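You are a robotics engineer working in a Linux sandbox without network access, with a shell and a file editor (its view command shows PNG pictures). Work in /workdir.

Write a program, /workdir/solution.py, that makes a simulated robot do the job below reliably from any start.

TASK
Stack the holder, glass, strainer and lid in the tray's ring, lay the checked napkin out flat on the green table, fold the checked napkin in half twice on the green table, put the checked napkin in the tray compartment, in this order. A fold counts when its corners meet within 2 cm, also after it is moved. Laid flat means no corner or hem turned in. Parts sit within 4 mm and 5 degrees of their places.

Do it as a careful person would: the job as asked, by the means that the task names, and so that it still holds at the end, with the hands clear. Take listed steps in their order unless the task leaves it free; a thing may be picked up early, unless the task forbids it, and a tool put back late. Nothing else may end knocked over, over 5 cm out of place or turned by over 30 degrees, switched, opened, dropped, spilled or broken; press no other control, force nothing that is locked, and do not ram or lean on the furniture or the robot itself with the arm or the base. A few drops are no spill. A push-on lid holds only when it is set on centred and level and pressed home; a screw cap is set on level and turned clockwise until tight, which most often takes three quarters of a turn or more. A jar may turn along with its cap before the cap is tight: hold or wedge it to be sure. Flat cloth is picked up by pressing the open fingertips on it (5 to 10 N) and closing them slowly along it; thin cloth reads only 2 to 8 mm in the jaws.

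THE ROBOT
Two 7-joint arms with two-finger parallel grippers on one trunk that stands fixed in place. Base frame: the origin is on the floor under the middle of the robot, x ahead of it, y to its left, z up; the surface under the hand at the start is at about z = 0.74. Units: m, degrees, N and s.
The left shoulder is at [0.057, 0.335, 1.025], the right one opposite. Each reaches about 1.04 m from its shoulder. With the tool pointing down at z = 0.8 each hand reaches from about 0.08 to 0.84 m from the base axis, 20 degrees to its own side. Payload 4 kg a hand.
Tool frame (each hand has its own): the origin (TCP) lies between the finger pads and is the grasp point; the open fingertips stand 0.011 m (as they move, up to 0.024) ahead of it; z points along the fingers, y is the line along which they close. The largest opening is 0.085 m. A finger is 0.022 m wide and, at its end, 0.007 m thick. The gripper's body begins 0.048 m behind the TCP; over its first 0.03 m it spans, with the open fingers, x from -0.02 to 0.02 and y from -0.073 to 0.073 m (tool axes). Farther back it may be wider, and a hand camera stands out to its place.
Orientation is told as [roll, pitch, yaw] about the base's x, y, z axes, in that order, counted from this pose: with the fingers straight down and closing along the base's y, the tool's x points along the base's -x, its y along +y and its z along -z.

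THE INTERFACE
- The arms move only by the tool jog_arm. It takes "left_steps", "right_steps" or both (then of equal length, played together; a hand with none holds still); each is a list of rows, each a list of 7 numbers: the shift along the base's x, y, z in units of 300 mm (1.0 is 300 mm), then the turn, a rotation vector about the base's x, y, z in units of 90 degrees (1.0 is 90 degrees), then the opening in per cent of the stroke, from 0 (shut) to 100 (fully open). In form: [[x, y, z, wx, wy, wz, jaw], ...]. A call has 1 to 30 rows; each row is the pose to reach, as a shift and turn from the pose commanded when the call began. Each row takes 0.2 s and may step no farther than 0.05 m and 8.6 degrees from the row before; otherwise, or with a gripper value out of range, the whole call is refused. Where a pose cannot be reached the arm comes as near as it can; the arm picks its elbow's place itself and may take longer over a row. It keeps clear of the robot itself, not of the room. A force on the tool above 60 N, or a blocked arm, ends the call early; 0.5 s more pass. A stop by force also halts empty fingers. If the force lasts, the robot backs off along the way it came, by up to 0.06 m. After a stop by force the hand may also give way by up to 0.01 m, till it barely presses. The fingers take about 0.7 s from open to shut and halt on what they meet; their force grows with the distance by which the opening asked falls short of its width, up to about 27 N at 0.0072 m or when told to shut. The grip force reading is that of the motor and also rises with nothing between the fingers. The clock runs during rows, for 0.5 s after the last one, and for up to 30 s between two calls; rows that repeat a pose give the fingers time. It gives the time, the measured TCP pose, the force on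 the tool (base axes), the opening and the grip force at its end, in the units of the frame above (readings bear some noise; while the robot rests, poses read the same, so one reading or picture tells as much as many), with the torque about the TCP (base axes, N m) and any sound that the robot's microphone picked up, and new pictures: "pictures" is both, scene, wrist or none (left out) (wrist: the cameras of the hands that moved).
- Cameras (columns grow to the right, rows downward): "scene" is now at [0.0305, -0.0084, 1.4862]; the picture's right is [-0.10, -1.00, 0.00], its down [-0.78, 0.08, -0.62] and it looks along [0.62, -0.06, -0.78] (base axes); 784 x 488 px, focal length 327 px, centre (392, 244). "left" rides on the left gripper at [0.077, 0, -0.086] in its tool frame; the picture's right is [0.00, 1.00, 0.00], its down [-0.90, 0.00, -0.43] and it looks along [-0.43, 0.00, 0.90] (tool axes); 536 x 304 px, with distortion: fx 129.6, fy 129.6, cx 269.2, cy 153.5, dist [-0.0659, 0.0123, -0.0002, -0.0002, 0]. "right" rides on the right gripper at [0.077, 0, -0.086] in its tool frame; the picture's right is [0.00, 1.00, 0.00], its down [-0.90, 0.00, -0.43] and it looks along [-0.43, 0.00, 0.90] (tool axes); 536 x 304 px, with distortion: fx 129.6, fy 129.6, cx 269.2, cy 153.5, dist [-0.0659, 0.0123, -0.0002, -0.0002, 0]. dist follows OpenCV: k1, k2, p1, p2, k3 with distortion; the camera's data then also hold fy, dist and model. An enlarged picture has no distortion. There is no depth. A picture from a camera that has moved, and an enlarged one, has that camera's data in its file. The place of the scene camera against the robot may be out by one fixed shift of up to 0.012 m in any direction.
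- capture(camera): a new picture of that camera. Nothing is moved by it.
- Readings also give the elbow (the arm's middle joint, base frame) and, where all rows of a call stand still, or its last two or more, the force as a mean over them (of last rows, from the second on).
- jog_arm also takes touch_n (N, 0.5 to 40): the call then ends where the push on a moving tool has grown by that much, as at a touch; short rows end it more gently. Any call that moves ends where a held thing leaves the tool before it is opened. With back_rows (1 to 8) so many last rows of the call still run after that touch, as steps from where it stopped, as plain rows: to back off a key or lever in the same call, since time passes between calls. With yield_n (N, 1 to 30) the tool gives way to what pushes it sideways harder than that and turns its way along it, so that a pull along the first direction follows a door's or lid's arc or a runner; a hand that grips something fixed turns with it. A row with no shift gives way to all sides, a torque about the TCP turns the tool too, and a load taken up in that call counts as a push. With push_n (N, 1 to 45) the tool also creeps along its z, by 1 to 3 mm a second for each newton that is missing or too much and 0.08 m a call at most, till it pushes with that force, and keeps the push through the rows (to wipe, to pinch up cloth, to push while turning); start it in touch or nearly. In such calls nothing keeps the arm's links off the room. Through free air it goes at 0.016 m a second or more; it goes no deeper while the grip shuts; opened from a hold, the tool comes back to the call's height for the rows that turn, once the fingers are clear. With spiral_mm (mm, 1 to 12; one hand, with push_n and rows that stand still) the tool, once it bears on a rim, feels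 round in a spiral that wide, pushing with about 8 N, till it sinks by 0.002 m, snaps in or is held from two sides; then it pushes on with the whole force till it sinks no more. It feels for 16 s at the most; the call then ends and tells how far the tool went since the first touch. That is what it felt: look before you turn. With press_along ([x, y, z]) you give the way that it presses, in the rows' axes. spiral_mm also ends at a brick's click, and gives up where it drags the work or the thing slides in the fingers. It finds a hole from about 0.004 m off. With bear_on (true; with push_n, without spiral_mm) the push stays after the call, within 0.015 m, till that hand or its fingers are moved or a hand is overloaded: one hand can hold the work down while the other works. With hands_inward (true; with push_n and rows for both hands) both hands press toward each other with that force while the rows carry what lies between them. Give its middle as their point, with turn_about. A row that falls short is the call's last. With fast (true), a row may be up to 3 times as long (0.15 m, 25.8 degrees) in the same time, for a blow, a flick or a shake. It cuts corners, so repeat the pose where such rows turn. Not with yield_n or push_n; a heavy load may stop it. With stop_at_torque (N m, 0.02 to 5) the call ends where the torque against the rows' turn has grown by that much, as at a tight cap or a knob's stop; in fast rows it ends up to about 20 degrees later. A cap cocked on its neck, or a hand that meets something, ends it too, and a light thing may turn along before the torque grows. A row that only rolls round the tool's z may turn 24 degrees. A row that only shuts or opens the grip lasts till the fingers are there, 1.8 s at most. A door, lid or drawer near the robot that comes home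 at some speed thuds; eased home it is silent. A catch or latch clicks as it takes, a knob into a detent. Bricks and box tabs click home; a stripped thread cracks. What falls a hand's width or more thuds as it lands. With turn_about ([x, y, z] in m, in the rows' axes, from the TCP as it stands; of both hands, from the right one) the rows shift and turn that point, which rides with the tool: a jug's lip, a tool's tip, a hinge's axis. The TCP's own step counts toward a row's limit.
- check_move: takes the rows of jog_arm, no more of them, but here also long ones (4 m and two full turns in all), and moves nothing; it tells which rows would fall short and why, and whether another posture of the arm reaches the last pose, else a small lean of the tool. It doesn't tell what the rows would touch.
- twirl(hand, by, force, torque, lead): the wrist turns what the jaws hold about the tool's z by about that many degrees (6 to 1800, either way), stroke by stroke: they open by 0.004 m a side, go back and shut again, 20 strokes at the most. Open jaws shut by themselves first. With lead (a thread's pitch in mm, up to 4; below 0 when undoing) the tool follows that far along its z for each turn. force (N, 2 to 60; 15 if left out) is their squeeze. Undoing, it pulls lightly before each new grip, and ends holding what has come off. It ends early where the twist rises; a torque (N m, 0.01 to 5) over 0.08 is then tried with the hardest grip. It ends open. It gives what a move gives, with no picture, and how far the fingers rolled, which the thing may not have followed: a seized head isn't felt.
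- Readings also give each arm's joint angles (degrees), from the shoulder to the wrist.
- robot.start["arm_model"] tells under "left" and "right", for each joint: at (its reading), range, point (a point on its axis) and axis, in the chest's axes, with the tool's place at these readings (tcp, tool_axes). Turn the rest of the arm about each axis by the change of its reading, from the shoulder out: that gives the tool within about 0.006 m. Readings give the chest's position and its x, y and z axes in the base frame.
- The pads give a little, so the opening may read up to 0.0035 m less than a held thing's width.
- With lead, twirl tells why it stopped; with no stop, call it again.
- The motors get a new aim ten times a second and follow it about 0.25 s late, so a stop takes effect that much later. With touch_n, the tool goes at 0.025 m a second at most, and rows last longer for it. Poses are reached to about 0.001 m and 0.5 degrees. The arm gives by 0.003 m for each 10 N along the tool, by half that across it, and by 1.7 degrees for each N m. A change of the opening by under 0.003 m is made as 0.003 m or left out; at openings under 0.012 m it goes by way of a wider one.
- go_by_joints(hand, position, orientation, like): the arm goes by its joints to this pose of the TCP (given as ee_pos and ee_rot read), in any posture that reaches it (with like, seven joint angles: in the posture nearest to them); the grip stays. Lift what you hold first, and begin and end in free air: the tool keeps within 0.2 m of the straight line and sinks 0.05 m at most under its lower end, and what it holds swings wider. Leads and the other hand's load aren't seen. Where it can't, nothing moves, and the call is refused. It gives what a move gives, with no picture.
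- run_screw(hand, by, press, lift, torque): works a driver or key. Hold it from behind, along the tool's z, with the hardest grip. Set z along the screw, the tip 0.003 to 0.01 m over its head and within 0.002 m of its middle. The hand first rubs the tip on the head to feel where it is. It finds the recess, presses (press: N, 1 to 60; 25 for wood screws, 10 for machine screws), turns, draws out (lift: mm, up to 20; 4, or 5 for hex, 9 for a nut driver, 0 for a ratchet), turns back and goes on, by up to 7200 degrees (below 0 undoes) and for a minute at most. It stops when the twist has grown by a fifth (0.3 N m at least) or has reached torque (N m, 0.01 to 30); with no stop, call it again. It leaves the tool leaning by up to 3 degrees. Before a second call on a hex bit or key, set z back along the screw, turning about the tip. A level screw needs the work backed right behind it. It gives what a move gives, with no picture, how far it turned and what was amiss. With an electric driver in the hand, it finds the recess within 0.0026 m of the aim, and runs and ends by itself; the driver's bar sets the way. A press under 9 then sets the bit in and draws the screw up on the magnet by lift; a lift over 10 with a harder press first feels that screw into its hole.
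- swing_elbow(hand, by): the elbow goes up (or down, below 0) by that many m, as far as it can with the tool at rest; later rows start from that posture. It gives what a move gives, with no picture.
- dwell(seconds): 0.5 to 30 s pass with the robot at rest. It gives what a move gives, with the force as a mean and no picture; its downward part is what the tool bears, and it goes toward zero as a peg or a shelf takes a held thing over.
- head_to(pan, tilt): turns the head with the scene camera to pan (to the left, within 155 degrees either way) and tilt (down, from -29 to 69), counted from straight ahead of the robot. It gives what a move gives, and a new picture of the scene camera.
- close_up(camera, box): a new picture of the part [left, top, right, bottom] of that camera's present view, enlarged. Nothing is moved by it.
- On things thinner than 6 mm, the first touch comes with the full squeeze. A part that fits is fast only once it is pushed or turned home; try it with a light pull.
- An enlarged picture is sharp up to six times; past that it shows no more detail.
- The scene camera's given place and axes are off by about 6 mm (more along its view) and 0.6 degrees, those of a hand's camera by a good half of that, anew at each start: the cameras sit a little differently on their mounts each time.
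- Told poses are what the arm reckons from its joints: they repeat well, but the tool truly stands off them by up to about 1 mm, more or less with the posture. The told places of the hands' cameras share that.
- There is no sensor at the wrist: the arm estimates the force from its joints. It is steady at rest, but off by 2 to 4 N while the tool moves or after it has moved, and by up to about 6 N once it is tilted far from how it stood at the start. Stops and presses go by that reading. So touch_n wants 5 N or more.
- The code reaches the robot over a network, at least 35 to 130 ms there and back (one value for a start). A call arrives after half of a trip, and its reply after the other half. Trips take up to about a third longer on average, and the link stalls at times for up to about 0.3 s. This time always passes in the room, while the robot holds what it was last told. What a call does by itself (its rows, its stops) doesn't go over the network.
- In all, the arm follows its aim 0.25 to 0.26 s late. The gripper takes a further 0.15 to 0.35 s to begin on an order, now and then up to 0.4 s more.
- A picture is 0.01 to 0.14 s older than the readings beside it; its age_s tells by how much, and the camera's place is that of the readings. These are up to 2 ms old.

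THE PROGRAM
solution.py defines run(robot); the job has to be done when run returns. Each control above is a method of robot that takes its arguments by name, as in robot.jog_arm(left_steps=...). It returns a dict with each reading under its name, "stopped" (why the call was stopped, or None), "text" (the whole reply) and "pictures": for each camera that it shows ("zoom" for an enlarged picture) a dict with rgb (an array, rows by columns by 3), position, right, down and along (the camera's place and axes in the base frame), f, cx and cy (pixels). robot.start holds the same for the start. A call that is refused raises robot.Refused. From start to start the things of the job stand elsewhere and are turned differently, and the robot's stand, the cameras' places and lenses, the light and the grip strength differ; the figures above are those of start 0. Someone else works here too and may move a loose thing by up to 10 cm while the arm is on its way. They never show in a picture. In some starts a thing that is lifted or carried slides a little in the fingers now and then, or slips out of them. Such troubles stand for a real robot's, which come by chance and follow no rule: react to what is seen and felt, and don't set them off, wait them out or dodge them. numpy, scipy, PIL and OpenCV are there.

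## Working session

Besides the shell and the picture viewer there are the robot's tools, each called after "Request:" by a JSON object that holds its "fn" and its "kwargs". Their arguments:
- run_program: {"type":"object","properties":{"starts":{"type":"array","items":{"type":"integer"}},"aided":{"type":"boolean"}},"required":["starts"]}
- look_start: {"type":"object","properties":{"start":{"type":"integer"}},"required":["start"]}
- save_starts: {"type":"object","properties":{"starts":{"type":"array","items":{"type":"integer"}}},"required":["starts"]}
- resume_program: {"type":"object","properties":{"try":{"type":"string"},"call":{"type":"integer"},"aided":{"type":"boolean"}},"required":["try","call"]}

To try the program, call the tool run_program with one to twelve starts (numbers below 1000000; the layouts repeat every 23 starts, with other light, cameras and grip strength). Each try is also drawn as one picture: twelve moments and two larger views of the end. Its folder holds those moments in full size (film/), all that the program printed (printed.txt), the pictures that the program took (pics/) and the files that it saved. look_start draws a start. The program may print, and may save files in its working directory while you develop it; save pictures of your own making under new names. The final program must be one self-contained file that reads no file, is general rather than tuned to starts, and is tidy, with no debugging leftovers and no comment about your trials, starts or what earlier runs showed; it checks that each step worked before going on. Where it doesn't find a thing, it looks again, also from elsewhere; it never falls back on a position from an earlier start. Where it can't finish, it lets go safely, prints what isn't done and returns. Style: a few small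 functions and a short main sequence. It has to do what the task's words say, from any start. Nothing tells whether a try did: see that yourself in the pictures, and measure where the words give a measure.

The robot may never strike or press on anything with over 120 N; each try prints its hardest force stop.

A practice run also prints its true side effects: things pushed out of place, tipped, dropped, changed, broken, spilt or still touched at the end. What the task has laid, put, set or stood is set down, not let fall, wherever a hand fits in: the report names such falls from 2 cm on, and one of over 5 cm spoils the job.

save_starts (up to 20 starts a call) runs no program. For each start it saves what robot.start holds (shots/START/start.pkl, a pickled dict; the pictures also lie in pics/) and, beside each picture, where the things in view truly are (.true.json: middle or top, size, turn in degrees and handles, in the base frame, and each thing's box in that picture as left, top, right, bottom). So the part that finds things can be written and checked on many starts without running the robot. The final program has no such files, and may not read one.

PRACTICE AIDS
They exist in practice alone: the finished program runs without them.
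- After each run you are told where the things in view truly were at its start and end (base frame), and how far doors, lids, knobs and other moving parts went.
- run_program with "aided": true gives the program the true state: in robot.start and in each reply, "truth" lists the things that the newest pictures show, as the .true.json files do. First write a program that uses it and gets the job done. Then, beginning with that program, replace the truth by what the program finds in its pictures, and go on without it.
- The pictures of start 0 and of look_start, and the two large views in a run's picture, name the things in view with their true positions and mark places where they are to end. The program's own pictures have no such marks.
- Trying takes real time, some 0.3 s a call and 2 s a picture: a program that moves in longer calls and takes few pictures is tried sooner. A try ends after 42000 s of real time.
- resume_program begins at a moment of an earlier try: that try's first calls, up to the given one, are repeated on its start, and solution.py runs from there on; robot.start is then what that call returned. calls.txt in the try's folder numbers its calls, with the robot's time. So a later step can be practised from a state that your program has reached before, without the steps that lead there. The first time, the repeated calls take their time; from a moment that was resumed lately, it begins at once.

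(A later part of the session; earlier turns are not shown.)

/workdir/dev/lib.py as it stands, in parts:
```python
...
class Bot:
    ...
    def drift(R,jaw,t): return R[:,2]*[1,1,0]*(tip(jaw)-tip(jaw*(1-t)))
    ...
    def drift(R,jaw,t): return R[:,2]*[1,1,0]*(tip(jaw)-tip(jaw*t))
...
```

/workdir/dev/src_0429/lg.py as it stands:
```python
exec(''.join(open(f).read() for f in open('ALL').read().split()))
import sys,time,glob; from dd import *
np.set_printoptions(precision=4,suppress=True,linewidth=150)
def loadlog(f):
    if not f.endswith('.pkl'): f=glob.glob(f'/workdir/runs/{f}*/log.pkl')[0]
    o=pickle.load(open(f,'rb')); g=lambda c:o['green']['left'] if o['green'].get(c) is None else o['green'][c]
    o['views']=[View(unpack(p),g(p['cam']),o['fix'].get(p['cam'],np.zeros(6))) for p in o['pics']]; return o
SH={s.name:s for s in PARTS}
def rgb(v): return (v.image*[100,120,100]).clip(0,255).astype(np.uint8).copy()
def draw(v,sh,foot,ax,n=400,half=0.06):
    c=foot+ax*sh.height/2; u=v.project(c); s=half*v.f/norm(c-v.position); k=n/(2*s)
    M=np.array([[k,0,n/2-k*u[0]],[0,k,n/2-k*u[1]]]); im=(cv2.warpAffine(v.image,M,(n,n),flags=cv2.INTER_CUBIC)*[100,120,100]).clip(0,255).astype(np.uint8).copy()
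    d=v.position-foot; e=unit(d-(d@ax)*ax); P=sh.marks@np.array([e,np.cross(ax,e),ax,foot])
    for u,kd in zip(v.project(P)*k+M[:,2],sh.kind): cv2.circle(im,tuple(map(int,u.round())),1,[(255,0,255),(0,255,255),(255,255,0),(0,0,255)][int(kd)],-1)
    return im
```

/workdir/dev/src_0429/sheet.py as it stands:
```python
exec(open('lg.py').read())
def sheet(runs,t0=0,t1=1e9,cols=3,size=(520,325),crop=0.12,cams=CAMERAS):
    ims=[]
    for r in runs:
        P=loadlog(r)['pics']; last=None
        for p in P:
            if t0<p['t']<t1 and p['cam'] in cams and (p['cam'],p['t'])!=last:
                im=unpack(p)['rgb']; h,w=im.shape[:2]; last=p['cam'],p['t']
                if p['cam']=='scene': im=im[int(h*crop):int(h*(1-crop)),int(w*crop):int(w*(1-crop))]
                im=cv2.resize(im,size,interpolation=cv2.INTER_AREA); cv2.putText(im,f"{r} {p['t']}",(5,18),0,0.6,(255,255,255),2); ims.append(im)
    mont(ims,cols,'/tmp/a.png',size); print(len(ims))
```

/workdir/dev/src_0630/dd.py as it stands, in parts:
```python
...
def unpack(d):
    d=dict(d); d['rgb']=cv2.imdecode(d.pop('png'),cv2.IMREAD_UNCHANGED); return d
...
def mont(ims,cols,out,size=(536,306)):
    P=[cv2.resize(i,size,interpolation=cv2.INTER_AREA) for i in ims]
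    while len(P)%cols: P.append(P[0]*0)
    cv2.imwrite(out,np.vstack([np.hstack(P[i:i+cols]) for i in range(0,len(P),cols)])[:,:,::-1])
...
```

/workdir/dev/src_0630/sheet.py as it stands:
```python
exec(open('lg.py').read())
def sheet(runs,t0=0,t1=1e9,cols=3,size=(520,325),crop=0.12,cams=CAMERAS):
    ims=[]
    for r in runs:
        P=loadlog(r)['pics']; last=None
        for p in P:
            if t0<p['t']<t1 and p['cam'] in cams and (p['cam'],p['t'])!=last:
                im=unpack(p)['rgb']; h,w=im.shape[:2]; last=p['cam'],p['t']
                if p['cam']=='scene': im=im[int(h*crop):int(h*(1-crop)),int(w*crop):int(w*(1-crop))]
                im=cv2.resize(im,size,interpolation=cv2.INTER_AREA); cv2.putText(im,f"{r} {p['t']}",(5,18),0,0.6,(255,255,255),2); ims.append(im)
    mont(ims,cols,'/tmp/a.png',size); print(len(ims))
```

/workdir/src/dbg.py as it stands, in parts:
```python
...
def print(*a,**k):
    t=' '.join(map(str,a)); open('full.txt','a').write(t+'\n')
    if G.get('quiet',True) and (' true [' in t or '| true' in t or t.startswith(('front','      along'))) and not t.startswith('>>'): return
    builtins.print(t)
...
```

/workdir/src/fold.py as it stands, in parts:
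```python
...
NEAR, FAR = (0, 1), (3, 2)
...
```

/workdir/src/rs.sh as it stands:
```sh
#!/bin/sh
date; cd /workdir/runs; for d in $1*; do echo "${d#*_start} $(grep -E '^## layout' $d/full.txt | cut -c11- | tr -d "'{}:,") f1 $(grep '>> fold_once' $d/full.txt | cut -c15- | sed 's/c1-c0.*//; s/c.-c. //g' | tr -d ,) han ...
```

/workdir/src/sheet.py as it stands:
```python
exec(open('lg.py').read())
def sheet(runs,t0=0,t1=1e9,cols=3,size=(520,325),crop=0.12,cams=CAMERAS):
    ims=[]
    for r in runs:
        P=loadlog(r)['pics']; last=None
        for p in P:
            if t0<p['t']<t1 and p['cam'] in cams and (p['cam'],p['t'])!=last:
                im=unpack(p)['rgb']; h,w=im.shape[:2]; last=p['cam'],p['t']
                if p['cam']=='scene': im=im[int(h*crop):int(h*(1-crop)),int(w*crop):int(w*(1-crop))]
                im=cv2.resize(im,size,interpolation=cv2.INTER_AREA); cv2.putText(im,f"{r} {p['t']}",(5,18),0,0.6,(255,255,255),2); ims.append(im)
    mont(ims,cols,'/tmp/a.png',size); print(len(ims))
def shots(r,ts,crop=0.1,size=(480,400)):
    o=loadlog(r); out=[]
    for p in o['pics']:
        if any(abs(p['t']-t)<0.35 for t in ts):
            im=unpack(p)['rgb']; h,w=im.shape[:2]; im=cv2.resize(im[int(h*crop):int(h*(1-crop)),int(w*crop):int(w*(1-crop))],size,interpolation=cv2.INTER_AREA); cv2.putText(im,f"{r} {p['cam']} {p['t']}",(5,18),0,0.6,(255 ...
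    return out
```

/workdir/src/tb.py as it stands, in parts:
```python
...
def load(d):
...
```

Request:
{"fn": "run_program", "kwargs": {"starts": [329,330,331,334,324,323,335,325,336,337,338,340], "aided": true}}

```text
start 329: the program ran to its end; ended at 164 s after 102 calls; force stops 0; side effects: none; picture: runs/095_start329/film.png
truly, at the start (base frame, m): glass holder middle [0.737, 0.384, 0.781], turned 103.0 degrees; tea glass middle [0.612, 0.44, 0.795], turned 26.0 degrees; tea strainer middle [0.5, 0.398, 0.783], turned -90.0 degrees; strainer lid middle [0.416, 0.385, 0.766], turned 75.0 degrees; checked napkin middle [0.581, -0.125, 0.751], its own corners [[0.513, 0.02, 0.741], [0.383, -0.137, 0.741], [0.66, -0.237, 0.741], [0.778, -0.106, 0.741]], 57% lying open; green table top [0.715, 0.11, 0.74], turned -90.0 degrees; tray compartment top [0.528, 0.195, 0.746], turned -90.0 degrees; narrow board middle [0.58, 0.4, 0.746], turned -90.0 degrees; tea tray middle [0.58, 0.195, 0.75], turned -90.0 degrees
truly, at the end (base frame, m): glass holder middle [0.737, 0.384, 0.781], turned 103.0 degrees; tea glass middle [0.612, 0.44, 0.795], turned 26.0 degrees; tea strainer middle [0.5, 0.398, 0.783], turned -90.0 degrees; strainer lid middle [0.416, 0.385, 0.766], turned 75.0 degrees; checked napkin middle [0.513, 0.205, 0.749], its own corners [[0.439, 0.128, 0.747], [0.442, 0.127, 0.751], [0.442, 0.129, 0.749], [0.438, 0.127, 0.748]], 26% lying open; green table top [0.715, 0.11, 0.74], turned -90.0 degrees; tray compartment top [0.528, 0.195, 0.746], turned -90.0 degrees; narrow board middle [0.58, 0.4, 0.746], turned -90.0 degrees; tea tray middle [0.58, 0.195, 0.75], turned -90.0 degrees

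start 330: the program ran to its end; ended at 162 s after 103 calls; force stops 0; side effects: none; picture: runs/095_start330/film.png
truly, at the start (base frame, m): glass holder middle [0.71, 0.41, 0.781], turned -175.0 degrees; tea glass middle [0.607, 0.386, 0.795], turned -93.0 degrees; tea strainer middle [0.524, 0.389, 0.783], turned -93.0 degrees; strainer lid middle [0.405, 0.379, 0.764], turned -83.0 degrees; checked napkin middle [0.64, -0.091, 0.752], its own corners [[0.557, 0.015, 0.741], [0.445, -0.126, 0.741], [0.732, -0.193, 0.741], [0.834, -0.049, 0.741]], 56% lying open; green table top [0.715, 0.11, 0.74], turned -90.0 degrees; tray compartment top [0.528, 0.195, 0.746], turned -90.0 degrees; narrow board middle [0.579, 0.387, 0.746], turned -93.0 degrees; tea tray middle [0.58, 0.195, 0.75], turned -90.0 degrees
truly, at the end (base frame, m): glass holder middle [0.71, 0.41, 0.781], turned -175.0 degrees; tea glass middle [0.607, 0.386, 0.795], turned -93.0 degrees; tea strainer middle [0.524, 0.389, 0.783], turned -93.0 degrees; strainer lid middle [0.405, 0.379, 0.764], turned -83.0 degrees; checked napkin middle [0.517, 0.202, 0.749], its own corners [[0.444, 0.128, 0.747], [0.445, 0.122, 0.751], [0.448, 0.125, 0.749], [0.441, 0.123, 0.748]], 27% lying open; green table top [0.715, 0.11, 0.74], turned -90.0 degrees; tray compartment top [0.527, 0.195, 0.746], turned -90.0 degrees; narrow board middle [0.579, 0.387, 0.746], turned -93.0 degrees; tea tray middle [0.58, 0.195, 0.75], turned -90.0 degrees

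start 331: the program ran to its end; ended at 158 s after 101 calls; force stops 0; side effects: none; picture: runs/095_start331/film.png
truly, at the start (base frame, m): glass holder middle [0.715, 0.295, 0.781], turned 126.0 degrees; tea glass middle [0.617, 0.291, 0.795], turned -89.0 degrees; tea strainer middle [0.509, 0.339, 0.783], turned -1.0 degrees; strainer lid middle [0.416, 0.312, 0.764], turned -89.0 degrees; checked napkin middle [0.666, -0.23, 0.751], its own corners [[0.591, -0.117, 0.74], [0.469, -0.248, 0.741], [0.751, -0.339, 0.741], [0.862, -0.201, 0.741]], 56% lying open; green table top [0.715, 0.01, 0.74], turned -90.0 degrees; tray compartment top [0.528, 0.095, 0.746], turned -90.0 degrees; narrow board middle [0.589, 0.291, 0.746], turned -89.0 degrees; tea tray middle [0.58, 0.095, 0.75], turned -90.0 degrees
truly, at the end (base frame, m): glass holder middle [0.715, 0.295, 0.781], turned 126.0 degrees; tea glass middle [0.617, 0.291, 0.795], turned -89.0 degrees; tea strainer middle [0.509, 0.339, 0.783], turned -1.0 degrees; strainer lid middle [0.416, 0.312, 0.764], turned -89.0 degrees; checked napkin middle [0.513, 0.103, 0.749], its own corners [[0.433, 0.029, 0.747], [0.443, 0.023, 0.751], [0.447, 0.026, 0.749], [0.433, 0.028, 0.748]], 26% lying open; green table top [0.715, 0.01, 0.74], turned -90.0 degrees; tray compartment top [0.528, 0.095, 0.746], turned -90.0 degrees; narrow board middle [0.589, 0.291, 0.746], turned -89.0 degrees; tea tray middle [0.58, 0.095, 0.75], turned -90.0 degrees

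start 334: the program ran to its end; ended at 166 s after 102 calls; force stops 0; side effects: none; picture: runs/095_start334/film.png
truly, at the start (base frame, m): glass holder middle [0.774, 0.299, 0.781], turned 52.0 degrees; tea glass middle [0.666, 0.276, 0.795], turned 157.0 degrees; tea strainer middle [0.568, 0.302, 0.783], turned -88.0 degrees; strainer lid middle [0.478, 0.36, 0.763], turned 128.0 degrees; checked napkin middle [0.677, -0.258, 0.752], its own corners [[0.564, -0.18, 0.74], [0.504, -0.352, 0.741], [0.796, -0.327, 0.741], [0.849, -0.158, 0.741]], 57% lying open; green table top [0.765, 0.01, 0.74], turned -90.0 degrees; tray compartment top [0.578, 0.095, 0.746], turned -90.0 degrees; narrow board middle [0.623, 0.304, 0.746], turned -88.0 degrees; tea tray middle [0.63, 0.095, 0.75], turned -90.0 degrees
truly, at the end (base frame, m): glass holder middle [0.774, 0.299, 0.781], turned 52.0 degrees; tea glass middle [0.666, 0.276, 0.795], turned 157.0 degrees; tea strainer middle [0.568, 0.302, 0.783], turned -88.0 degrees; strainer lid middle [0.478, 0.36, 0.763], turned 128.0 degrees; checked napkin middle [0.564, 0.103, 0.749], its own corners [[0.495, 0.026, 0.747], [0.495, 0.022, 0.752], [0.494, 0.025, 0.749], [0.489, 0.022, 0.747]], 27% lying open; green table top [0.765, 0.01, 0.74], turned -90.0 degrees; tray compartment top [0.578, 0.095, 0.746], turned -90.0 degrees; narrow board middle [0.623, 0.304, 0.746], turned -88.0 degrees; tea tray middle [0.63, 0.095, 0.75], turned -90.0 degrees

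start 324: the program ran to its end; ended at 181 s after 117 calls; force stops 0; side effects: none; picture: runs/095_start324/film.png
truly, at the start (base frame, m): glass holder middle [0.749, 0.306, 0.781], turned 66.0 degrees; tea glass middle [0.658, 0.25, 0.795], turned -90.0 degrees; tea strainer middle [0.575, 0.25, 0.783], turned -90.0 degrees; strainer lid middle [0.496, 0.31, 0.763], turned -103.0 degrees; checked napkin middle [0.634, -0.294, 0.752], its own corners [[0.567, -0.177, 0.741], [0.437, -0.3, 0.741], [0.71, -0.409, 0.741], [0.832, -0.28, 0.741]], 56% lying open; green table top [0.765, -0.04, 0.74], turned -90.0 degrees; tray compartment top [0.578, 0.045, 0.746], turned -90.0 degrees; tea tray middle [0.63, 0.045, 0.75], turned -90.0 degrees; narrow board middle [0.63, 0.25, 0.746], turned -90.0 degrees
truly, at the end (base frame, m): glass holder middle [0.749, 0.306, 0.781], turned 66.0 degrees; tea glass middle [0.658, 0.25, 0.795], turned -90.0 degrees; tea strainer middle [0.575, 0.25, 0.783], turned -90.0 degrees; strainer lid middle [0.496, 0.31, 0.763], turned -103.0 degrees; checked napkin middle [0.552, 0.064, 0.75], its own corners [[0.492, -0.033, 0.747], [0.47, 0.021, 0.761], [0.467, 0.011, 0.763], [0.501, -0.041, 0.747]], 28% lying open; green table top [0.765, -0.04, 0.74], turned -90.0 degrees; tray compartment top [0.577, 0.045, 0.746], turned -90.0 degrees; narrow board middle [0.63, 0.25, 0.746], turned -90.0 degrees; tea tray middle [0.63, 0.045, 0.75], turned -90.0 degrees

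start 323: the program ran to its end; ended at 156 s after 104 calls; force stops 0; side effects: none; picture: runs/095_start323/film.png
truly, at the start (base frame, m): glass holder middle [0.712, 0.372, 0.774], turned 6.0 degrees; tea glass middle [0.578, 0.415, 0.795], turned -13.0 degrees; tea strainer middle [0.47, 0.384, 0.783], turned -90.0 degrees; strainer lid middle [0.389, 0.403, 0.766], turned 74.0 degrees; checked napkin middle [0.562, -0.107, 0.751], its own corners [[0.485, 0.031, 0.741], [0.366, -0.135, 0.741], [0.649, -0.214, 0.741], [0.757, -0.072, 0.741]], 57% lying open; green table top [0.665, 0.11, 0.74], turned -90.0 degrees; tray compartment top [0.478, 0.195, 0.746], turned -90.0 degrees; narrow board middle [0.525, 0.384, 0.746], turned -90.0 degrees; tea tray middle [0.53, 0.195, 0.75], turned -90.0 degrees
truly, at the end (base frame, m): glass holder middle [0.712, 0.372, 0.774], turned 6.0 degrees; tea glass middle [0.578, 0.415, 0.795], turned -13.0 degrees; tea strainer middle [0.47, 0.384, 0.783], turned -90.0 degrees; strainer lid middle [0.389, 0.403, 0.766], turned 74.0 degrees; checked napkin middle [0.646, -0.259, 0.744], its own corners [[0.73, -0.371, 0.741], [0.692, -0.3, 0.744], [0.699, -0.3, 0.743], [0.737, -0.361, 0.741]], 33% lying open; green table top [0.665, 0.11, 0.74], turned -90.0 degrees; tray compartment top [0.478, 0.195, 0.746], turned -90.0 degrees; tea tray middle [0.53, 0.195, 0.75], turned -90.0 degrees; narrow board middle [0.525, 0.384, 0.746], turned -90.0 degrees
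TROUBLE the second fold has not come out even

start 335: the program ran to its end; ended at 50 s after 36 calls; force stops 0; side effects: none; picture: runs/095_start335/film.png
truly, at the start (base frame, m): glass holder middle [0.77, 0.455, 0.781], turned 69.0 degrees; tea glass middle [0.665, 0.453, 0.795], turned -23.0 degrees; tea strainer middle [0.564, 0.425, 0.783], turned 158.0 degrees; strainer lid middle [0.464, 0.401, 0.766], turned 140.0 degrees; checked napkin middle [0.675, -0.157, 0.751], its own corners [[0.626, -0.03, 0.74], [0.479, -0.138, 0.741], [0.734, -0.281, 0.741], [0.873, -0.17, 0.741]], 57% lying open; green table top [0.765, 0.11, 0.74], turned -90.0 degrees; tray compartment top [0.578, 0.195, 0.746], turned -90.0 degrees; tea tray middle [0.63, 0.195, 0.75], turned -90.0 degrees; narrow board middle [0.628, 0.409, 0.746], turned -86.0 degrees
truly, at the end (base frame, m): glass holder middle [0.77, 0.455, 0.781], turned 69.0 degrees; tea glass middle [0.665, 0.453, 0.795], turned -23.0 degrees; tea strainer middle [0.564, 0.425, 0.783], turned 158.0 degrees; strainer lid middle [0.464, 0.401, 0.766], turned 140.0 degrees; checked napkin middle [0.675, -0.157, 0.751], its own corners [[0.626, -0.03, 0.74], [0.479, -0.138, 0.741], [0.734, -0.281, 0.741], [0.873, -0.17, 0.741]], 57% lying open; green table top [0.765, 0.11, 0.74], turned -90.0 degrees; tray compartment top [0.578, 0.195, 0.746], turned -90.0 degrees; narrow board middle [0.628, 0.409, 0.746], turned -86.0 degrees
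TROUBLE the tray is not to be seen

start 325: the program ran to its end; ended at 154 s after 102 calls; force stops 0; side effects: none; picture: runs/095_start325/film.png
truly, at the start (base frame, m): glass holder middle [0.725, 0.345, 0.781], turned -28.0 degrees; tea glass middle [0.616, 0.324, 0.795], turned -86.0 degrees; tea strainer middle [0.533, 0.319, 0.783], turned -86.0 degrees; strainer lid middle [0.447, 0.345, 0.766], turned 120.0 degrees; checked napkin middle [0.639, -0.208, 0.752], its own corners [[0.576, -0.089, 0.74], [0.441, -0.213, 0.741], [0.714, -0.323, 0.741], [0.837, -0.195, 0.741]], 56% lying open; green table top [0.715, 0.01, 0.74], turned -90.0 degrees; tray compartment top [0.528, 0.095, 0.746], turned -90.0 degrees; narrow board middle [0.588, 0.322, 0.746], turned -86.0 degrees; tea tray middle [0.58, 0.095, 0.75], turned -90.0 degrees
truly, at the end (base frame, m): glass holder middle [0.725, 0.345, 0.781], turned -28.0 degrees; tea glass middle [0.616, 0.324, 0.795], turned -86.0 degrees; tea strainer middle [0.533, 0.319, 0.783], turned -86.0 degrees; strainer lid middle [0.447, 0.345, 0.766], turned 120.0 degrees; checked napkin middle [0.512, 0.111, 0.749], its own corners [[0.436, 0.031, 0.747], [0.445, 0.031, 0.754], [0.449, 0.032, 0.75], [0.439, 0.03, 0.747]], 27% lying open; green table top [0.715, 0.01, 0.74], turned -90.0 degrees; tray compartment top [0.527, 0.095, 0.746], turned -90.0 degrees; narrow board middle [0.588, 0.322, 0.746], turned -86.0 degrees; tea tray middle [0.58, 0.095, 0.75], turned -90.0 degrees

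start 336: the program ran to its end; ended at 155 s after 102 calls; force stops 0; side effects: none; picture: runs/095_start336/film.png
truly, at the start (base frame, m): glass holder middle [0.764, 0.26, 0.781], turned -87.0 degrees; tea glass middle [0.672, 0.261, 0.795], turned -87.0 degrees; tea strainer middle [0.589, 0.257, 0.783], turned -87.0 degrees; strainer lid middle [0.481, 0.268, 0.766], turned 101.0 degrees; checked napkin middle [0.684, -0.291, 0.752], its own corners [[0.587, -0.195, 0.741], [0.495, -0.349, 0.741], [0.787, -0.382, 0.741], [0.871, -0.226, 0.741]], 57% lying open; green table top [0.765, -0.04, 0.74], turned -90.0 degrees; tray compartment top [0.578, 0.045, 0.746], turned -90.0 degrees; narrow board middle [0.644, 0.259, 0.746], turned -87.0 degrees; tea tray middle [0.63, 0.045, 0.75], turned -90.0 degrees
truly, at the end (base frame, m): glass holder middle [0.764, 0.26, 0.781], turned -87.0 degrees; tea glass middle [0.672, 0.261, 0.795], turned -87.0 degrees; tea strainer middle [0.589, 0.257, 0.783], turned -87.0 degrees; strainer lid middle [0.481, 0.268, 0.766], turned 101.0 degrees; checked napkin middle [0.555, 0.05, 0.75], its own corners [[0.485, -0.037, 0.747], [0.473, 0.0, 0.749], [0.475, -0.005, 0.749], [0.48, -0.037, 0.747]], 28% lying open; green table top [0.765, -0.04, 0.74], turned -90.0 degrees; tray compartment top [0.578, 0.045, 0.746], turned -90.0 degrees; narrow board middle [0.644, 0.259, 0.746], turned -87.0 degrees; tea tray middle [0.63, 0.045, 0.75], turned -90.0 degrees

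start 337: the program ran to its end; ended at 161 s after 100 calls; force stops 0; side effects: tea napkin is still touched; picture: runs/095_start337/film.png
truly, at the start (base frame, m): glass holder middle [0.69, 0.277, 0.781], turned -94.0 degrees; tea glass middle [0.608, 0.27, 0.795], turned 1.0 degrees; tea strainer middle [0.516, 0.293, 0.783], turned -94.0 degrees; strainer lid middle [0.441, 0.298, 0.766], turned -94.0 degrees; checked napkin middle [0.603, -0.328, 0.752], its own corners [[0.53, -0.214, 0.74], [0.406, -0.346, 0.741], [0.685, -0.437, 0.741], [0.799, -0.302, 0.741]], 57% lying open; green table top [0.715, -0.04, 0.74], turned -90.0 degrees; tray compartment top [0.528, 0.045, 0.746], turned -90.0 degrees; narrow board middle [0.571, 0.29, 0.746], turned -94.0 degrees; tea tray middle [0.58, 0.045, 0.75], turned -90.0 degrees
truly, at the end (base frame, m): glass holder middle [0.69, 0.277, 0.781], turned -94.0 degrees; tea glass middle [0.608, 0.27, 0.795], turned 1.0 degrees; tea strainer middle [0.516, 0.293, 0.783], turned -94.0 degrees; strainer lid middle [0.441, 0.298, 0.766], turned -94.0 degrees; checked napkin middle [0.511, 0.033, 0.752], its own corners [[0.434, -0.038, 0.747], [0.439, -0.045, 0.751], [0.442, -0.043, 0.749], [0.431, -0.041, 0.748]], 24% lying open; green table top [0.715, -0.04, 0.74], turned -90.0 degrees; tray compartment top [0.528, 0.045, 0.746], turned -90.0 degrees; tea tray middle [0.58, 0.045, 0.75], turned -90.0 degrees; narrow board middle [0.571, 0.29, 0.746], turned -94.0 degrees
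TROUBLE the hand cannot draw the napkin all the way

start 338: the program ran to its end; ended at 150 s after 102 calls; force stops 0; side effects: none; picture: runs/095_start338/film.png
truly, at the start (base frame, m): glass holder middle [0.771, 0.412, 0.78], turned 177.0 degrees; tea glass middle [0.633, 0.53, 0.769], turned -175.0 degrees; tea strainer middle [0.545, 0.398, 0.783], turned -89.0 degrees; strainer lid middle [0.461, 0.374, 0.766], turned 121.0 degrees; checked napkin middle [0.626, -0.146, 0.752], its own corners [[0.54, -0.042, 0.741], [0.433, -0.187, 0.741], [0.721, -0.245, 0.741], [0.818, -0.098, 0.741]], 56% lying open; green table top [0.715, 0.11, 0.74], turned -90.0 degrees; tray compartment top [0.528, 0.195, 0.746], turned -90.0 degrees; narrow board middle [0.6, 0.399, 0.746], turned -89.0 degrees; tea tray middle [0.58, 0.195, 0.75], turned -90.0 degrees
truly, at the end (base frame, m): glass holder middle [0.771, 0.412, 0.78], turned 177.0 degrees; tea glass middle [0.633, 0.53, 0.769], turned -175.0 degrees; tea strainer middle [0.545, 0.398, 0.783], turned -89.0 degrees; strainer lid middle [0.461, 0.374, 0.766], turned 121.0 degrees; checked napkin middle [0.516, 0.208, 0.749], its own corners [[0.442, 0.132, 0.747], [0.451, 0.124, 0.751], [0.454, 0.128, 0.749], [0.438, 0.129, 0.748]], 27% lying open; green table top [0.715, 0.11, 0.74], turned -90.0 degrees; tray compartment top [0.527, 0.195, 0.746], turned -90.0 degrees; narrow board middle [0.6, 0.399, 0.746], turned -89.0 degrees; tea tray middle [0.58, 0.195, 0.75], turned -90.0 degrees

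start 340: the program ran to its end; ended at 54 s after 37 calls; force stops 0; side effects: none; picture: runs/095_start340/film.png
truly, at the start (base frame, m): glass holder middle [0.75, 0.275, 0.779], turned -130.0 degrees; tea glass middle [0.632, 0.266, 0.795], turned -11.0 degrees; tea strainer middle [0.518, 0.256, 0.783], turned -95.0 degrees; strainer lid middle [0.443, 0.262, 0.766], turned -95.0 degrees; checked napkin middle [0.634, -0.264, 0.751], its own corners [[0.577, -0.142, 0.741], [0.436, -0.257, 0.741], [0.7, -0.382, 0.741], [0.832, -0.264, 0.741]], 56% lying open; green table top [0.715, -0.04, 0.74], turned -90.0 degrees; tray compartment top [0.528, 0.045, 0.746], turned -90.0 degrees; tea tray middle [0.58, 0.045, 0.75], turned -90.0 degrees
truly, at the end (base frame, m): glass holder middle [0.75, 0.275, 0.779], turned -130.0 degrees; tea glass middle [0.632, 0.266, 0.795], turned -11.0 degrees; tea strainer middle [0.518, 0.256, 0.783], turned -95.0 degrees; strainer lid middle [0.443, 0.262, 0.766], turned -95.0 degrees; checked napkin middle [0.634, -0.264, 0.751], its own corners [[0.577, -0.142, 0.741], [0.436, -0.257, 0.741], [0.7, -0.382, 0.741], [0.832, -0.264, 0.741]], 56% lying open; green table top [0.715, -0.04, 0.74], turned -90.0 degrees; tray compartment top [0.528, 0.045, 0.746], turned -90.0 degrees; narrow board middle [0.572, 0.251, 0.746], turned -95.0 degrees
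TROUBLE the tray is not to be seen
```

```bash
cd /workdir/src; cat > gs.sh <<'EOF'
#!/bin/sh
cd /workdir/src; ./rs.sh $1 | sed 's/TROUBLE the napkin does not lie folded in the compartment/ALARM/' | cut -c1-330; for d in ../runs/$1*; do echo ${d##*start} $(grep -E ' pinch |grips' $d/full.txt | tail -n +3 | sed 's/drift.*//; s/0\.00//g; s/^[0-9. ]*//; s/pinch //' | tr -d ',\n') $(grep -E 'BY JOINTS|  ! |NEAR' $d/full.txt | cut -c1-70 | head -3); done
EOF
chmod +x gs.sh; ./gs.sh 095
```

```text
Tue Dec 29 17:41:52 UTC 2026
323 1 first 40 f1 [1 -5 -1] [1 2 -5]  hang  [2 7 0] [2 2 -4] [34 57 42]  fold2 top 23 [7 -31 -38] [10 71 71] max 81|TROUBLE the second fold has not come out even|
324 2 first 60 f1 [-2 -10 -1] [3 0 -2]  hang  [7 1 -1] [-3 1 3] [45 8 65]  fold2 top 53 [9 -63 -68] [2 -3 -3] max 77|final [8 -43 -53] [9 -27 -24] max 71|box [[-103 92] [-89 -78] [68 -58] [48 92]]|
325 3 first 40 f1 [2 -5 0] [5 1 -5]  hang  [0 5 -1] [0 8 -1] [41 11 -4]  fold2 top 16 [3 8 6] [3 9 5] max 12|final [1 -1 0] [3 13 9] max 13|box [[-96 90] [-96 -63] [74 -53] [57 98]]|
329 7 first 60 f1 [-2 -4 -1] [5 1 1]  hang  [0 2 -5] [-2 4 -4] [10 6 -2]  fold2 top 16 [1 -1 0] [-3 -1 -2] max 4|final [1 -1 1] [-1 3 3] max 5|box [[-92 86] [-92 -69] [68 -65] [60 93]]|
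330 8 first 40 f1 [-2 -10 -1] [1 -1 -2]  hang  [0 -3 -7] [1 6 -2] [13 -1 -6]  fold2 top 16 [13 12 13] [-3 3 -3] max 14|final [5 3 6] [-3 4 1] max 7|box [[-93 83] [-90 -73] [72 -70] [67 88]]|
331 9 first 60 f1 [1 -6 0] [3 1 -4]  hang  [5 3 0] [1 6 -2] [19 7 -7]  fold2 top 15 [1 5 8] [0 13 6] max 14|final [1 3 6] [0 14 10] max 14|box [[-92 85] [-99 -67] [74 -67] [59 87]]|
334 12 first 40 f1 [-6 -6 -1] [2 0 -6]  hang  [-1 -5 -6] [1 4 -3] [19 -1 -6]  fold2 top 17 [9 5 8] [-6 -5 -5] max 11|final [4 1 4] [-6 -1 0] max 8|box [[-95 82] [-92 -73] [70 -67] [59 90]]|
335 13 first 60 f1  hang  TROUBLE the tray is not to be seen|
336 14 first 60 f1 [1 -8 0] [4 3 -4]  hang  [4 -1 -5] [1 4 -2] [10 2 -4]  fold2 top 14 [0 -2 2] [-7 -1 -3] max 7|final [0 -32 -37] [-5 -11 -13] max 39|box [[-93 89] [-102 -81] [53 -82] [63 71]]|
337 15 first 40 f1 [-1 -3 -1] [3 1 -1]  hang  [0 -1 -3] [2 8 -1] [23 3 -8]  fold2 top 19 [5 10 12] [-3 5 -1] max 13|final [2 -6 -1] [6 11 10] max 13|box [[5 95] [3 -70] [152 -64] [167 91]]|TROUBLE the hand cannot draw the napkin all the way|
338 16 first 60 f1 [-2 -9 -1] [2 -1 -2]  hang  [1 -5 -2] [1 5 -1] [11 4 -8]  fold2 top 21 [4 11 14] [-4 10 4] max 16|final [3 4 8] [-4 12 9] max 16|box [[-94 87] [-93 -67] [77 -59] [58 97]]|
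340 18 first 40 f1  hang  TROUBLE the tray is not to be seen|
323 True [(45 4.0 5.7) (35 2.8 5.0)] True [(27 3.9 8.8) (73 7.9 4.7)] grips [(25 3.0) (25 22.4)] 116.5 ! stopped in row 3 (right hand): the held thing left the tool;
324 False [(0.0261 0.0 1.0) (0.0261 0.1 -0.3)] True [(12 0.8 5.3) (17 34.6 4.4)] grips [(0.0 28.5) (17 34.3)]True [(81 34.8 5.1)]
325 True [(32 9.4 6.1) (16 24.1 4.0)] grips [(32 9.4) (16 23.7)]True [(72 17.6 8.7)]
329 True [(33 7.4 3.0) (2 5.2 3.4)] grips [(33 6.4) (2 4.6)]True [(73 3.9 4.0)]
330 True [(35 5.8 4.3) (15 36.4 4.9)] grips [(35 5.4) (15 36.8)]True [(32 22.4 0.3)]
331 True [(28 11.4 7.1) (16 43.7 4.2)] grips [(28 11.1) (16 43.6)]True [(32 29.0 4.6)]
334 True [(56 4.0 7.0) (17 35.9 3.5)] grips [(23 35.5) (17 35.9)]True [(53 4.0 4.9)]
335
336 True [(39 4.5 6.1) (31 2.9 4.3)] grips [(31 2.3) (21 22.5)]True [(23 23.3 4.0)]
337 True [(35 6.7 6.8) (18 38.8 2.6)] grips [(32 5.4) (18 39.0)]True [(56 5.2 4.4)] 159.5 ! right hand out of reach, approached as far as the arm can: r 160.3 ! right hand out of reach, approached as far as the arm can: r 161.2 ! right hand out of reach, approached as far as the arm can: r
338 True [(36 3.2 6.6) (17 32.3 6.5)] grips [(25 32.8) (17 32.7)]True [(28 31.5 4.9)]
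340
```

```bash
cd /workdir/src; cat ../runs/095_start335/full.txt | cut -c1-200; cat ../runs/095_start340/full.txt | cut -c1-200; grep -n "def survey" -A48 stack.py; grep -n "def fit_tray" -B22 -A45 see.py
```

```text
## layout 13 {'first': 60}
TROUBLE the tray is not to be seen
real 205.93065476417542
## layout 18 {'first': 40}
TROUBLE the tray is not to be seen
real 224.79221487045288
204-        outward += [out] * 40
205-    return np.array(points), np.array(outward)
206-
207-
208-def on_tray(tray, points):
209-    return points @ turn(UP, tray[2]).T + [tray[0], tray[1], TABLE]
210-
211-
212-def tray_edges(tray, view, reach):
213-    """Finds the step from wood to green within reach of the expected outline."""
214-    points, outward = tray_outline(tray, view)
215-    pixels, normals = view.across(on_tray(tray, points), leftward(outward) @ turn(UP, tray[2]).T)
216-    span = max(4.0, reach * view.scale(on_tray(tray, np.zeros(3))))
217-    offsets = np.arange(-span, span, 0.5)
218-    colour = view.sample(pixels[:, None] + normals[:, None] * offsets[:, None])
219-    beyond = view.sample(pixels[:, None] + normals[:, None] * (offsets[:, None] + 4))
220-    fall = -np.gradient(colour[..., 0] - colour[..., 1], axis=1) * (np.abs(redness(beyond)) < 0.17)
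221-    offset, strength = peak(fall, offsets)
222-    good = strength > 0.02
223-    return points[good], (pixels + normals * offset[:, None])[good], normals[good]
224-
225-
226:def fit_tray(view, known=None):
227-    """The tray's (x, y, yaw) and the error of the camera's mount; None if the tray is not clear.
228-
229-    With a known tray the mount is fitted to the tray's outline, otherwise the tray itself.
230-    """
231-    guess = spot_tray(view)
232-    if guess is None:
233-        return None
234-    start = np.append(guess if known is None else known, view.fix)
235-    slack = np.array([0.05, 0.05, 10, 0, 0, 0, 0, 0, 0] if known is None else [0, 0, 0, 0.008, 0.008, 0.016, 0.008, 0.008, 0.008])
236-    guess[2] = start[2] + wrap(2 * (guess[2] - start[2])) / 2
237-
238-    def misfit(change):
239-        x = start + slack * change
240-        view.correct(x[3:])
241-        return np.append(((view.project(on_tray(x, points)) - pixels) * normals).sum(1), change)
242-
243-    change = np.zeros(9)
244-    for reach in (0.018, 0.006, 0.003, 0.003):
245-        points, pixels, normals = tray_edges(guess, view, reach)
246-        if len(points) < 50:
247-            return None
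248-        change = least_squares(misfit, change, loss="soft_l1").x
249-        errors, guess = np.abs(misfit(change)), start + slack * change
250-    return (guess[:3], guess[3:]) if np.median(errors) < 1.0 and np.abs(change).max() < 4 else None
251-
252-
253-def tray_support(tray, view):
254-    """How many points of the tray's outline show where they should."""
255-    points, pixels, normals = tray_edges(tray, view, 0.004)
256-    return (np.abs(((view.project(on_tray(tray, points)) - pixels) * normals).sum(1)) < 1.5).sum()
257-
258-
259-def tray_now(eyes, tray):
260-    """The tray's (x, y, yaw) if it shows clearly better in a new place nearby, else the known one."""
261-    view = eyes.look("scene", on_tray(tray, np.zeros(3)), 0.28)
262-    seen = fit_tray(view)
263-    if seen:
264-        change = np.append(seen[0][:2] - tray[:2], wrap(2 * (seen[0][2] - tray[2])) / 2)
265-        if norm(change[:2]) < 0.13 and abs(change[2]) < 35 and tray_support(tray + change, view) > tray_support(tray, view) + 30:
266-            return tray + change
267-    return tray
268-
269-
270-def measure_tray(arms, eyes):
271-    """Calibrates the hands' cameras, measures the tray with one of them and calibrates the scene camera by it."""
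```

```bash
cd /workdir/src; python3 - <<'EOF'
from sheet import *
ims=[]
for r in ('095_start335','095_start340'):
    o=pickle.load(open(glob.glob(f'/workdir/runs/{r}/log.pkl')[0],'rb')); print([(p['cam'],p['t']) for p in o['pics']])
    ims+=[unpack(o['start']['scene'])['rgb']]+[unpack(p)['rgb'] for p in o['pics'] if p['cam']=='scene'][:2]
mont(ims,3,'/tmp/a.png',(530,330))
EOF
```

```text
[('scene', 0.0), ('scene', 0.0), ('left', 8.6), ('right', 8.6), ('left', 8.6), ('left', 8.6), ('scene', 14.1), ('scene', 14.1), ('left', 17.7), ('right', 17.7), ('left', 17.7), ('scene', 26.8), ('scene', 26.8), ('left', 30.8), ('right', 30.8), ('left', 30.8), ('scene', 37.1), ('scene', 37.1), ('left', 40.9), ('right', 40.9), ('left', 40.9)]
[('scene', 0.0), ('scene', 0.0), ('left', 8.6), ('right', 8.6), ('left', 8.6), ('left', 8.6), ('scene', 16.3), ('scene', 16.3), ('left', 20.5), ('right', 20.5), ('left', 20.5), ('scene', 29.3), ('scene', 29.3), ('left', 33.7), ('right', 33.7), ('left', 33.7), ('scene', 40.8), ('scene', 40.8), ('left', 45.3), ('right', 45.3), ('left', 45.3)]
```

View /tmp/a.png

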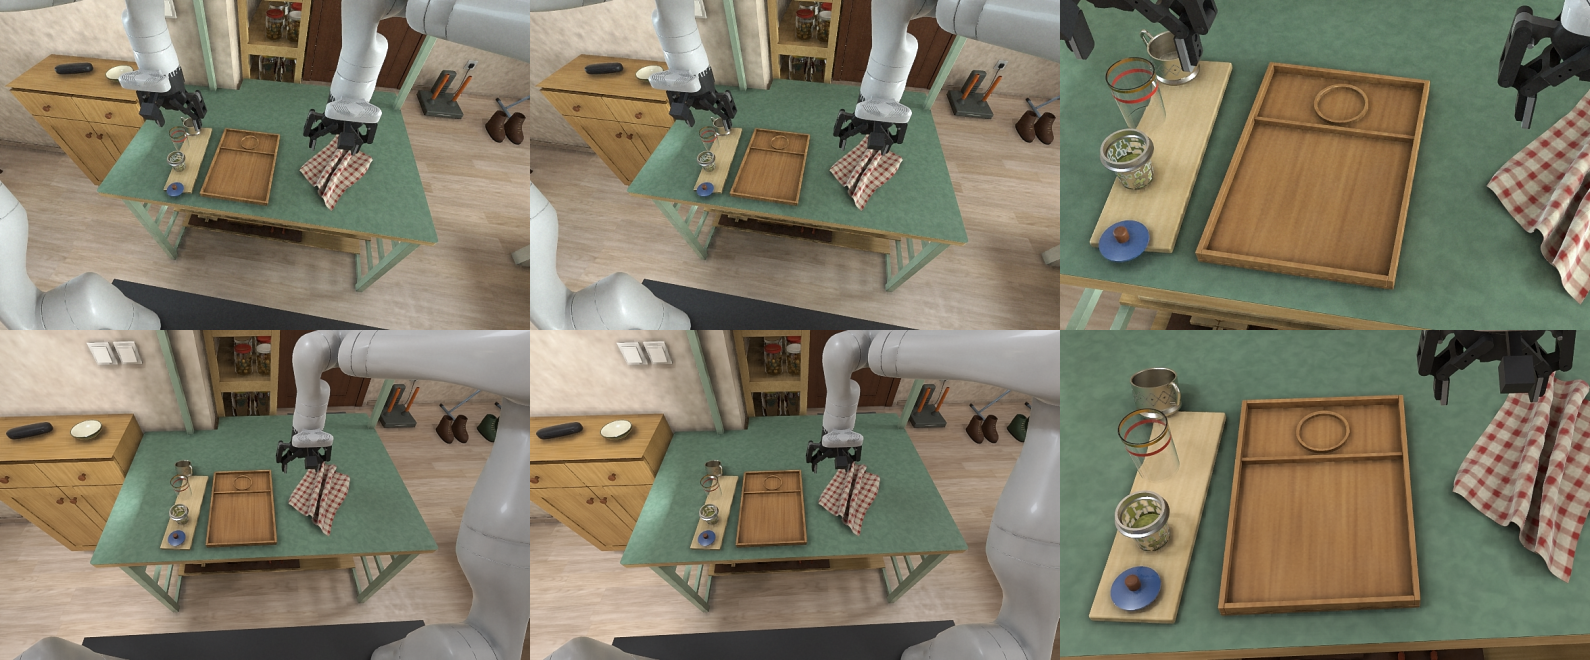

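```bash
cd /workdir/src; sed -n '1,80p;114,203p;268,300p' see.py
```

```text
# ---------------------------------------------------------------- cameras

CAMERAS = ("scene", *HANDS)


class View:
    """A picture with its camera. Colours are scaled so that the table reads (1, 1, 1)."""

    def __init__(self, picture, green, fix=np.zeros(6)):
        image = (picture["rgb"].astype(np.float32) + 3) / np.float32(green)
        # Where red is overexposed, it is at least as strong as on white cloth.
        image[..., 0] = np.maximum(image[..., 0], 1.27 * image[..., 1] * (picture["rgb"][..., 0] > 250))
        image = cv2.GaussianBlur(image, (0, 0), 0.7)
        table = image[(np.abs(redness(image)) < 0.07) & (np.abs(blueness(image)) < 0.07)]
        self.image = image / (np.median(table[:, 1]) if len(table) > 500 else np.float32(1))
        self.told = np.array(picture["position"]), np.array([picture[k] for k in ("right", "down", "along")]).T
        self.f, self.middle = picture["f"], np.array([picture["cx"], picture["cy"]])
        self.correct(fix)

    def correct(self, fix):
        """Applies the error of the camera's mount: a shift and a turn in its own axes."""
        position, axes = self.told
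        self.fix = fix
        self.position = position + axes @ fix[:3]
        self.axes = axes @ Rotation.from_rotvec(fix[3:]).as_matrix()

    def scale(self, point):
        """Pixels to a metre at this point."""
        return self.f / norm(point - self.position)

    def project(self, points):
        q = (points - self.position) @ self.axes
        return self.middle + self.f * q[..., :2] / np.maximum(q[..., 2:], 1e-3)

    def onto(self, pixels, z):
        q = (pixels - self.middle) / self.f
        rays = q @ self.axes[:, :2].T + self.axes[:, 2]
        return self.position + rays * (z - self.position[2]) / rays[..., 2:]

    def sample(self, pixels, image=None):
        """Colours at these pixels; NaN outside the picture."""
        image = self.image if image is None else image
        flat = np.float32(pixels).reshape(-1, 2)
        grid = np.resize(flat, (len(flat) // 1024 + 1, 1024, 2))
        values = cv2.remap(image, grid, None, cv2.INTER_LINEAR, borderValue=(np.nan,) * 4)
        return values.reshape(-1, *image.shape[2:])[:len(flat)].reshape(pixels.shape[:-1] + image.shape[2:])

    def across(self, points, tangents):
        """Pixels of points on a line, and the line's normals in the picture."""
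        pixels = self.project(points)
        along = unit(self.project(points + 1e-4 * tangents) - pixels)
        return pixels, np.stack([-along[..., 1], along[..., 0]], -1)


class Eyes:
    """Takes enlarged pictures with the scene camera and the hands' cameras."""

    def __init__(self, robot, arms):
        self.robot, self.arms = robot, arms
        self.raw = dict(robot.start["pictures"])
        self.poses = {h: arms.pose(h) for h in HANDS}
        self.green = dict.fromkeys(CAMERAS)
        self.fix = dict.fromkeys(CAMERAS, np.zeros(6))

    def picture(self, camera, point=None, half=None):
        """The whole view, or the part that shows half (m) to every side of point."""
        raw = self.raw[camera]
        size = np.array(raw["rgb"].shape[1::-1])
        middle, span = size / 2, size / 2
        if point is not None:
            if camera in HANDS:
                (p0, axes0), (p, axes) = self.poses[camera], self.arms.pose(camera)
                point = p0 + axes0 @ axes.T @ (point - p)
            view = View(raw, (1, 1, 1), self.fix[camera])
            span = span * min(1, half * view.f / max(0.05, (point - view.position) @ view.axes[:, 2]) / span[1])
            middle = np.clip(view.project(point), span, size - span)
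        box = [int(round(v)) for v in (*(middle - span), *(middle + span))]
        return self.robot.close_up(camera=camera, box=box)["pictures"]["zoom"]


def table_green(picture):
    """The commonest colour at table height in front of the robot. A hand's own fingers are left out."""
    view = View(picture, (1, 1, 1))
    upper = picture["rgb"][:int(0.55 * len(picture["rgb"]))] + np.float32(3)
    colours = view.sample(view.project(plan_grid(0.005)), upper).reshape(-1, 3)
    colours = colours[(colours[:, 1] > 45) & (redness(colours) < 0.05) & (blueness(colours) < -0.05)]
    if len(colours) < 300:
        raise Trouble("the green table is not in view")
    return np.median(colours, 0)


def plan_grid(cell, z=TABLE, low=(0.25, -0.8), high=(1.05, 0.8)):
    x, y = np.meshgrid(np.arange(low[0], high[0], cell), np.arange(low[1], high[1], cell), indexing="ij")
    return np.stack([x, y, np.full_like(x, z)], -1)


def peak(profiles, offsets):
    """Where each profile is highest, between its samples, and how high."""
    profiles = np.nan_to_num(profiles)
    best = profiles[:, 1:-1].argmax(1) + 1
    a, b, c = (profiles[np.arange(len(best)), best + k] for k in (-1, 0, 1))
    shift = np.clip(0.5 * (a - c) / np.minimum(a - 2 * b + c, -1e-9), -1, 1)
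    return offsets[best] + shift * (offsets[1] - offsets[0]), b


PAD_EDGES = np.array([[(9.5, 47, 10.2), (9.5, 43.5, 10.2)], [(5, 42.6, 11.5), (-5, 42.6, 11.5)],
                      [(-11, 42.6, 2), (-11, 42.6, -20)], [(11, 44.1, -20), (11, 44.1, 2)]]) / 1000


def fit_fingers(view, position, axes):
    """The error of a hand camera's mount, by the edges of the wide open fingers; None if they are not clear."""
    lines = position + np.concatenate([PAD_EDGES, PAD_EDGES[:, ::-1] * [1, -1, 1]]) @ axes.T
    points = np.linspace(lines[:, 0], lines[:, 1], 8, axis=1).reshape(-1, 3)
    normals = view.across(points, np.repeat(unit(lines[:, 1] - lines[:, 0]), 8, 0))[1]
    shifts = np.mgrid[-9:9:0.5, -9:9:0.5, -18:18].reshape(3, -1).T / 1000
    pixels, light = view.project(points - (shifts @ view.axes.T)[:, None]), np.log(view.image).mean(2)
    contrast = np.nan_to_num(view.sample(pixels + 2.5 * normals, light) - view.sample(pixels - 2.5 * normals, light))
    fix = np.append(shifts[np.clip(contrast, -0.5, 0.5).mean(1).argmax()], np.zeros(3))

    def misfit(fix):
        view.correct(fix)
        errors = ((view.project(points) - found) * normals).sum(1) * (strength > 0.01)
        return np.append(errors, fix / [0.002, 0.002, 0.004, 0.005, 0.005, 0.005])

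    offsets = np.arange(-3.5, 3.6, 0.5)
    for _ in range(3):
        view.correct(fix)
        pixels = view.project(points)
        colours = view.sample(pixels[:, None] + normals[:, None] * offsets[:, None])
        offset, strength = peak(norm(np.gradient(colours, axis=1)), offsets)
        found = pixels + normals * offset[:, None]
        fix = least_squares(misfit, fix, loss="soft_l1", x_scale=0.003).x
    return fix if np.mean((np.abs(misfit(fix)[:-6]) < 0.6) & (strength > 0.01)) > 0.6 else None


# ---------------------------------------------------------------- the tray

TRAY_SIZE = np.array([0.336, 0.236, 0.02])
RING_PLACE = np.array([0.11, 0, 0.006])
COMPARTMENT, COMPARTMENT_SIZE = np.array([-0.052, 0, 0]), np.array([0.22, 0.216, 1])


def spot_tray(view):
    """Rough (x, y, yaw) of a wooden rectangle with green all round it."""
    cell = 0.005
    grid = plan_grid(cell, TABLE + 0.01)
    red = np.nan_to_num(redness(view.sample(view.project(grid))), nan=0.3)
    wood, green = np.float32(np.abs(red - 0.52) < 0.15), np.float32(np.abs(red) < 0.15)
    offsets = plan_grid(cell, 0, (-0.25, -0.25), (0.251, 0.251))
    best = 0, None
    for yaw in range(-90, 90, 3):
        out = (np.abs(offsets @ turn(UP, yaw)) - TRAY_SIZE / 2)[..., :2].max(-1)
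        inside, around = np.float32((out < -0.005) & (out > -0.05)), np.float32((out > 0.008) & (out < 0.025))
        score = cv2.filter2D(wood, -1, inside / inside.sum()) * cv2.filter2D(green, -1, around / around.sum())
        if score.max() > best[0]:
            best = score.max(), np.array([*grid.reshape(-1, 3)[score.argmax(), :2], yaw])
    return best[1] if best[0] > 0.45 else None


def tray_outline(tray, view):
    """Points on the tray's outline as seen from this camera, in the tray's frame, with their outward directions."""
    eye = (view.position - [tray[0], tray[1], TABLE]) @ turn(UP, tray[2])
    points, outward = [], []
    for out in np.array([[1.0, 0, 0], [0, 1, 0], [-1, 0, 0], [0, -1, 0]]):
        side = np.cross(UP, out)
        reach, half = abs(out @ TRAY_SIZE) / 2, abs(side @ TRAY_SIZE) / 2 - 0.015
        height = 0 if eye @ out > reach else TRAY_SIZE[2]
        points += [out * reach + side * t + UP * height for t in np.linspace(-half, half, 40)]


def measure_tray(arms, eyes):
    """Calibrates the hands' cameras, measures the tray with one of them and calibrates the scene camera by it."""
    rough = spot_tray(eyes.look("scene"))
    if rough is None:
        return None
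    middle = on_tray(rough, np.zeros(3))
    scene = eyes.look("scene", middle, 0.22)
    yaw = -90 if arms.state["left_joint angles"][6] < 0 else -270
    arms.travel({"left": aloft("left", middle + 0.03 * towards(yaw), tool(yaw), 0.93),
                 "right": aloft("right", middle + [0, -0.5, 0], tool(-270), 0.9)}, jaw=100)
    close = all(eyes.calibrate(hand) for hand in HANDS) and fit_tray(eyes.look("left", middle, 0.2))
    both = close and fit_tray(scene, close[0])
    if not both:
        return None
    tray, eyes.fix["scene"] = both
    return tray


def survey(arms, eyes):
    """Gives the tray's (x, y, yaw), looking again with the hands aside and the head turned if need be."""
    for pan in (0, 25, -25, 0):
        tray = measure_tray(arms, eyes)
        if tray is not None:
            return tray
        arms.travel({"left": (np.array([0.42, 0.55, 1.0]), tool(-90 if pan else -270)),
                     "right": (np.array([0.42, -0.55, 1.0]), tool(-255))})
        eyes.turn_head(pan, 50)
    raise Trouble("the tray is not to be seen")
```

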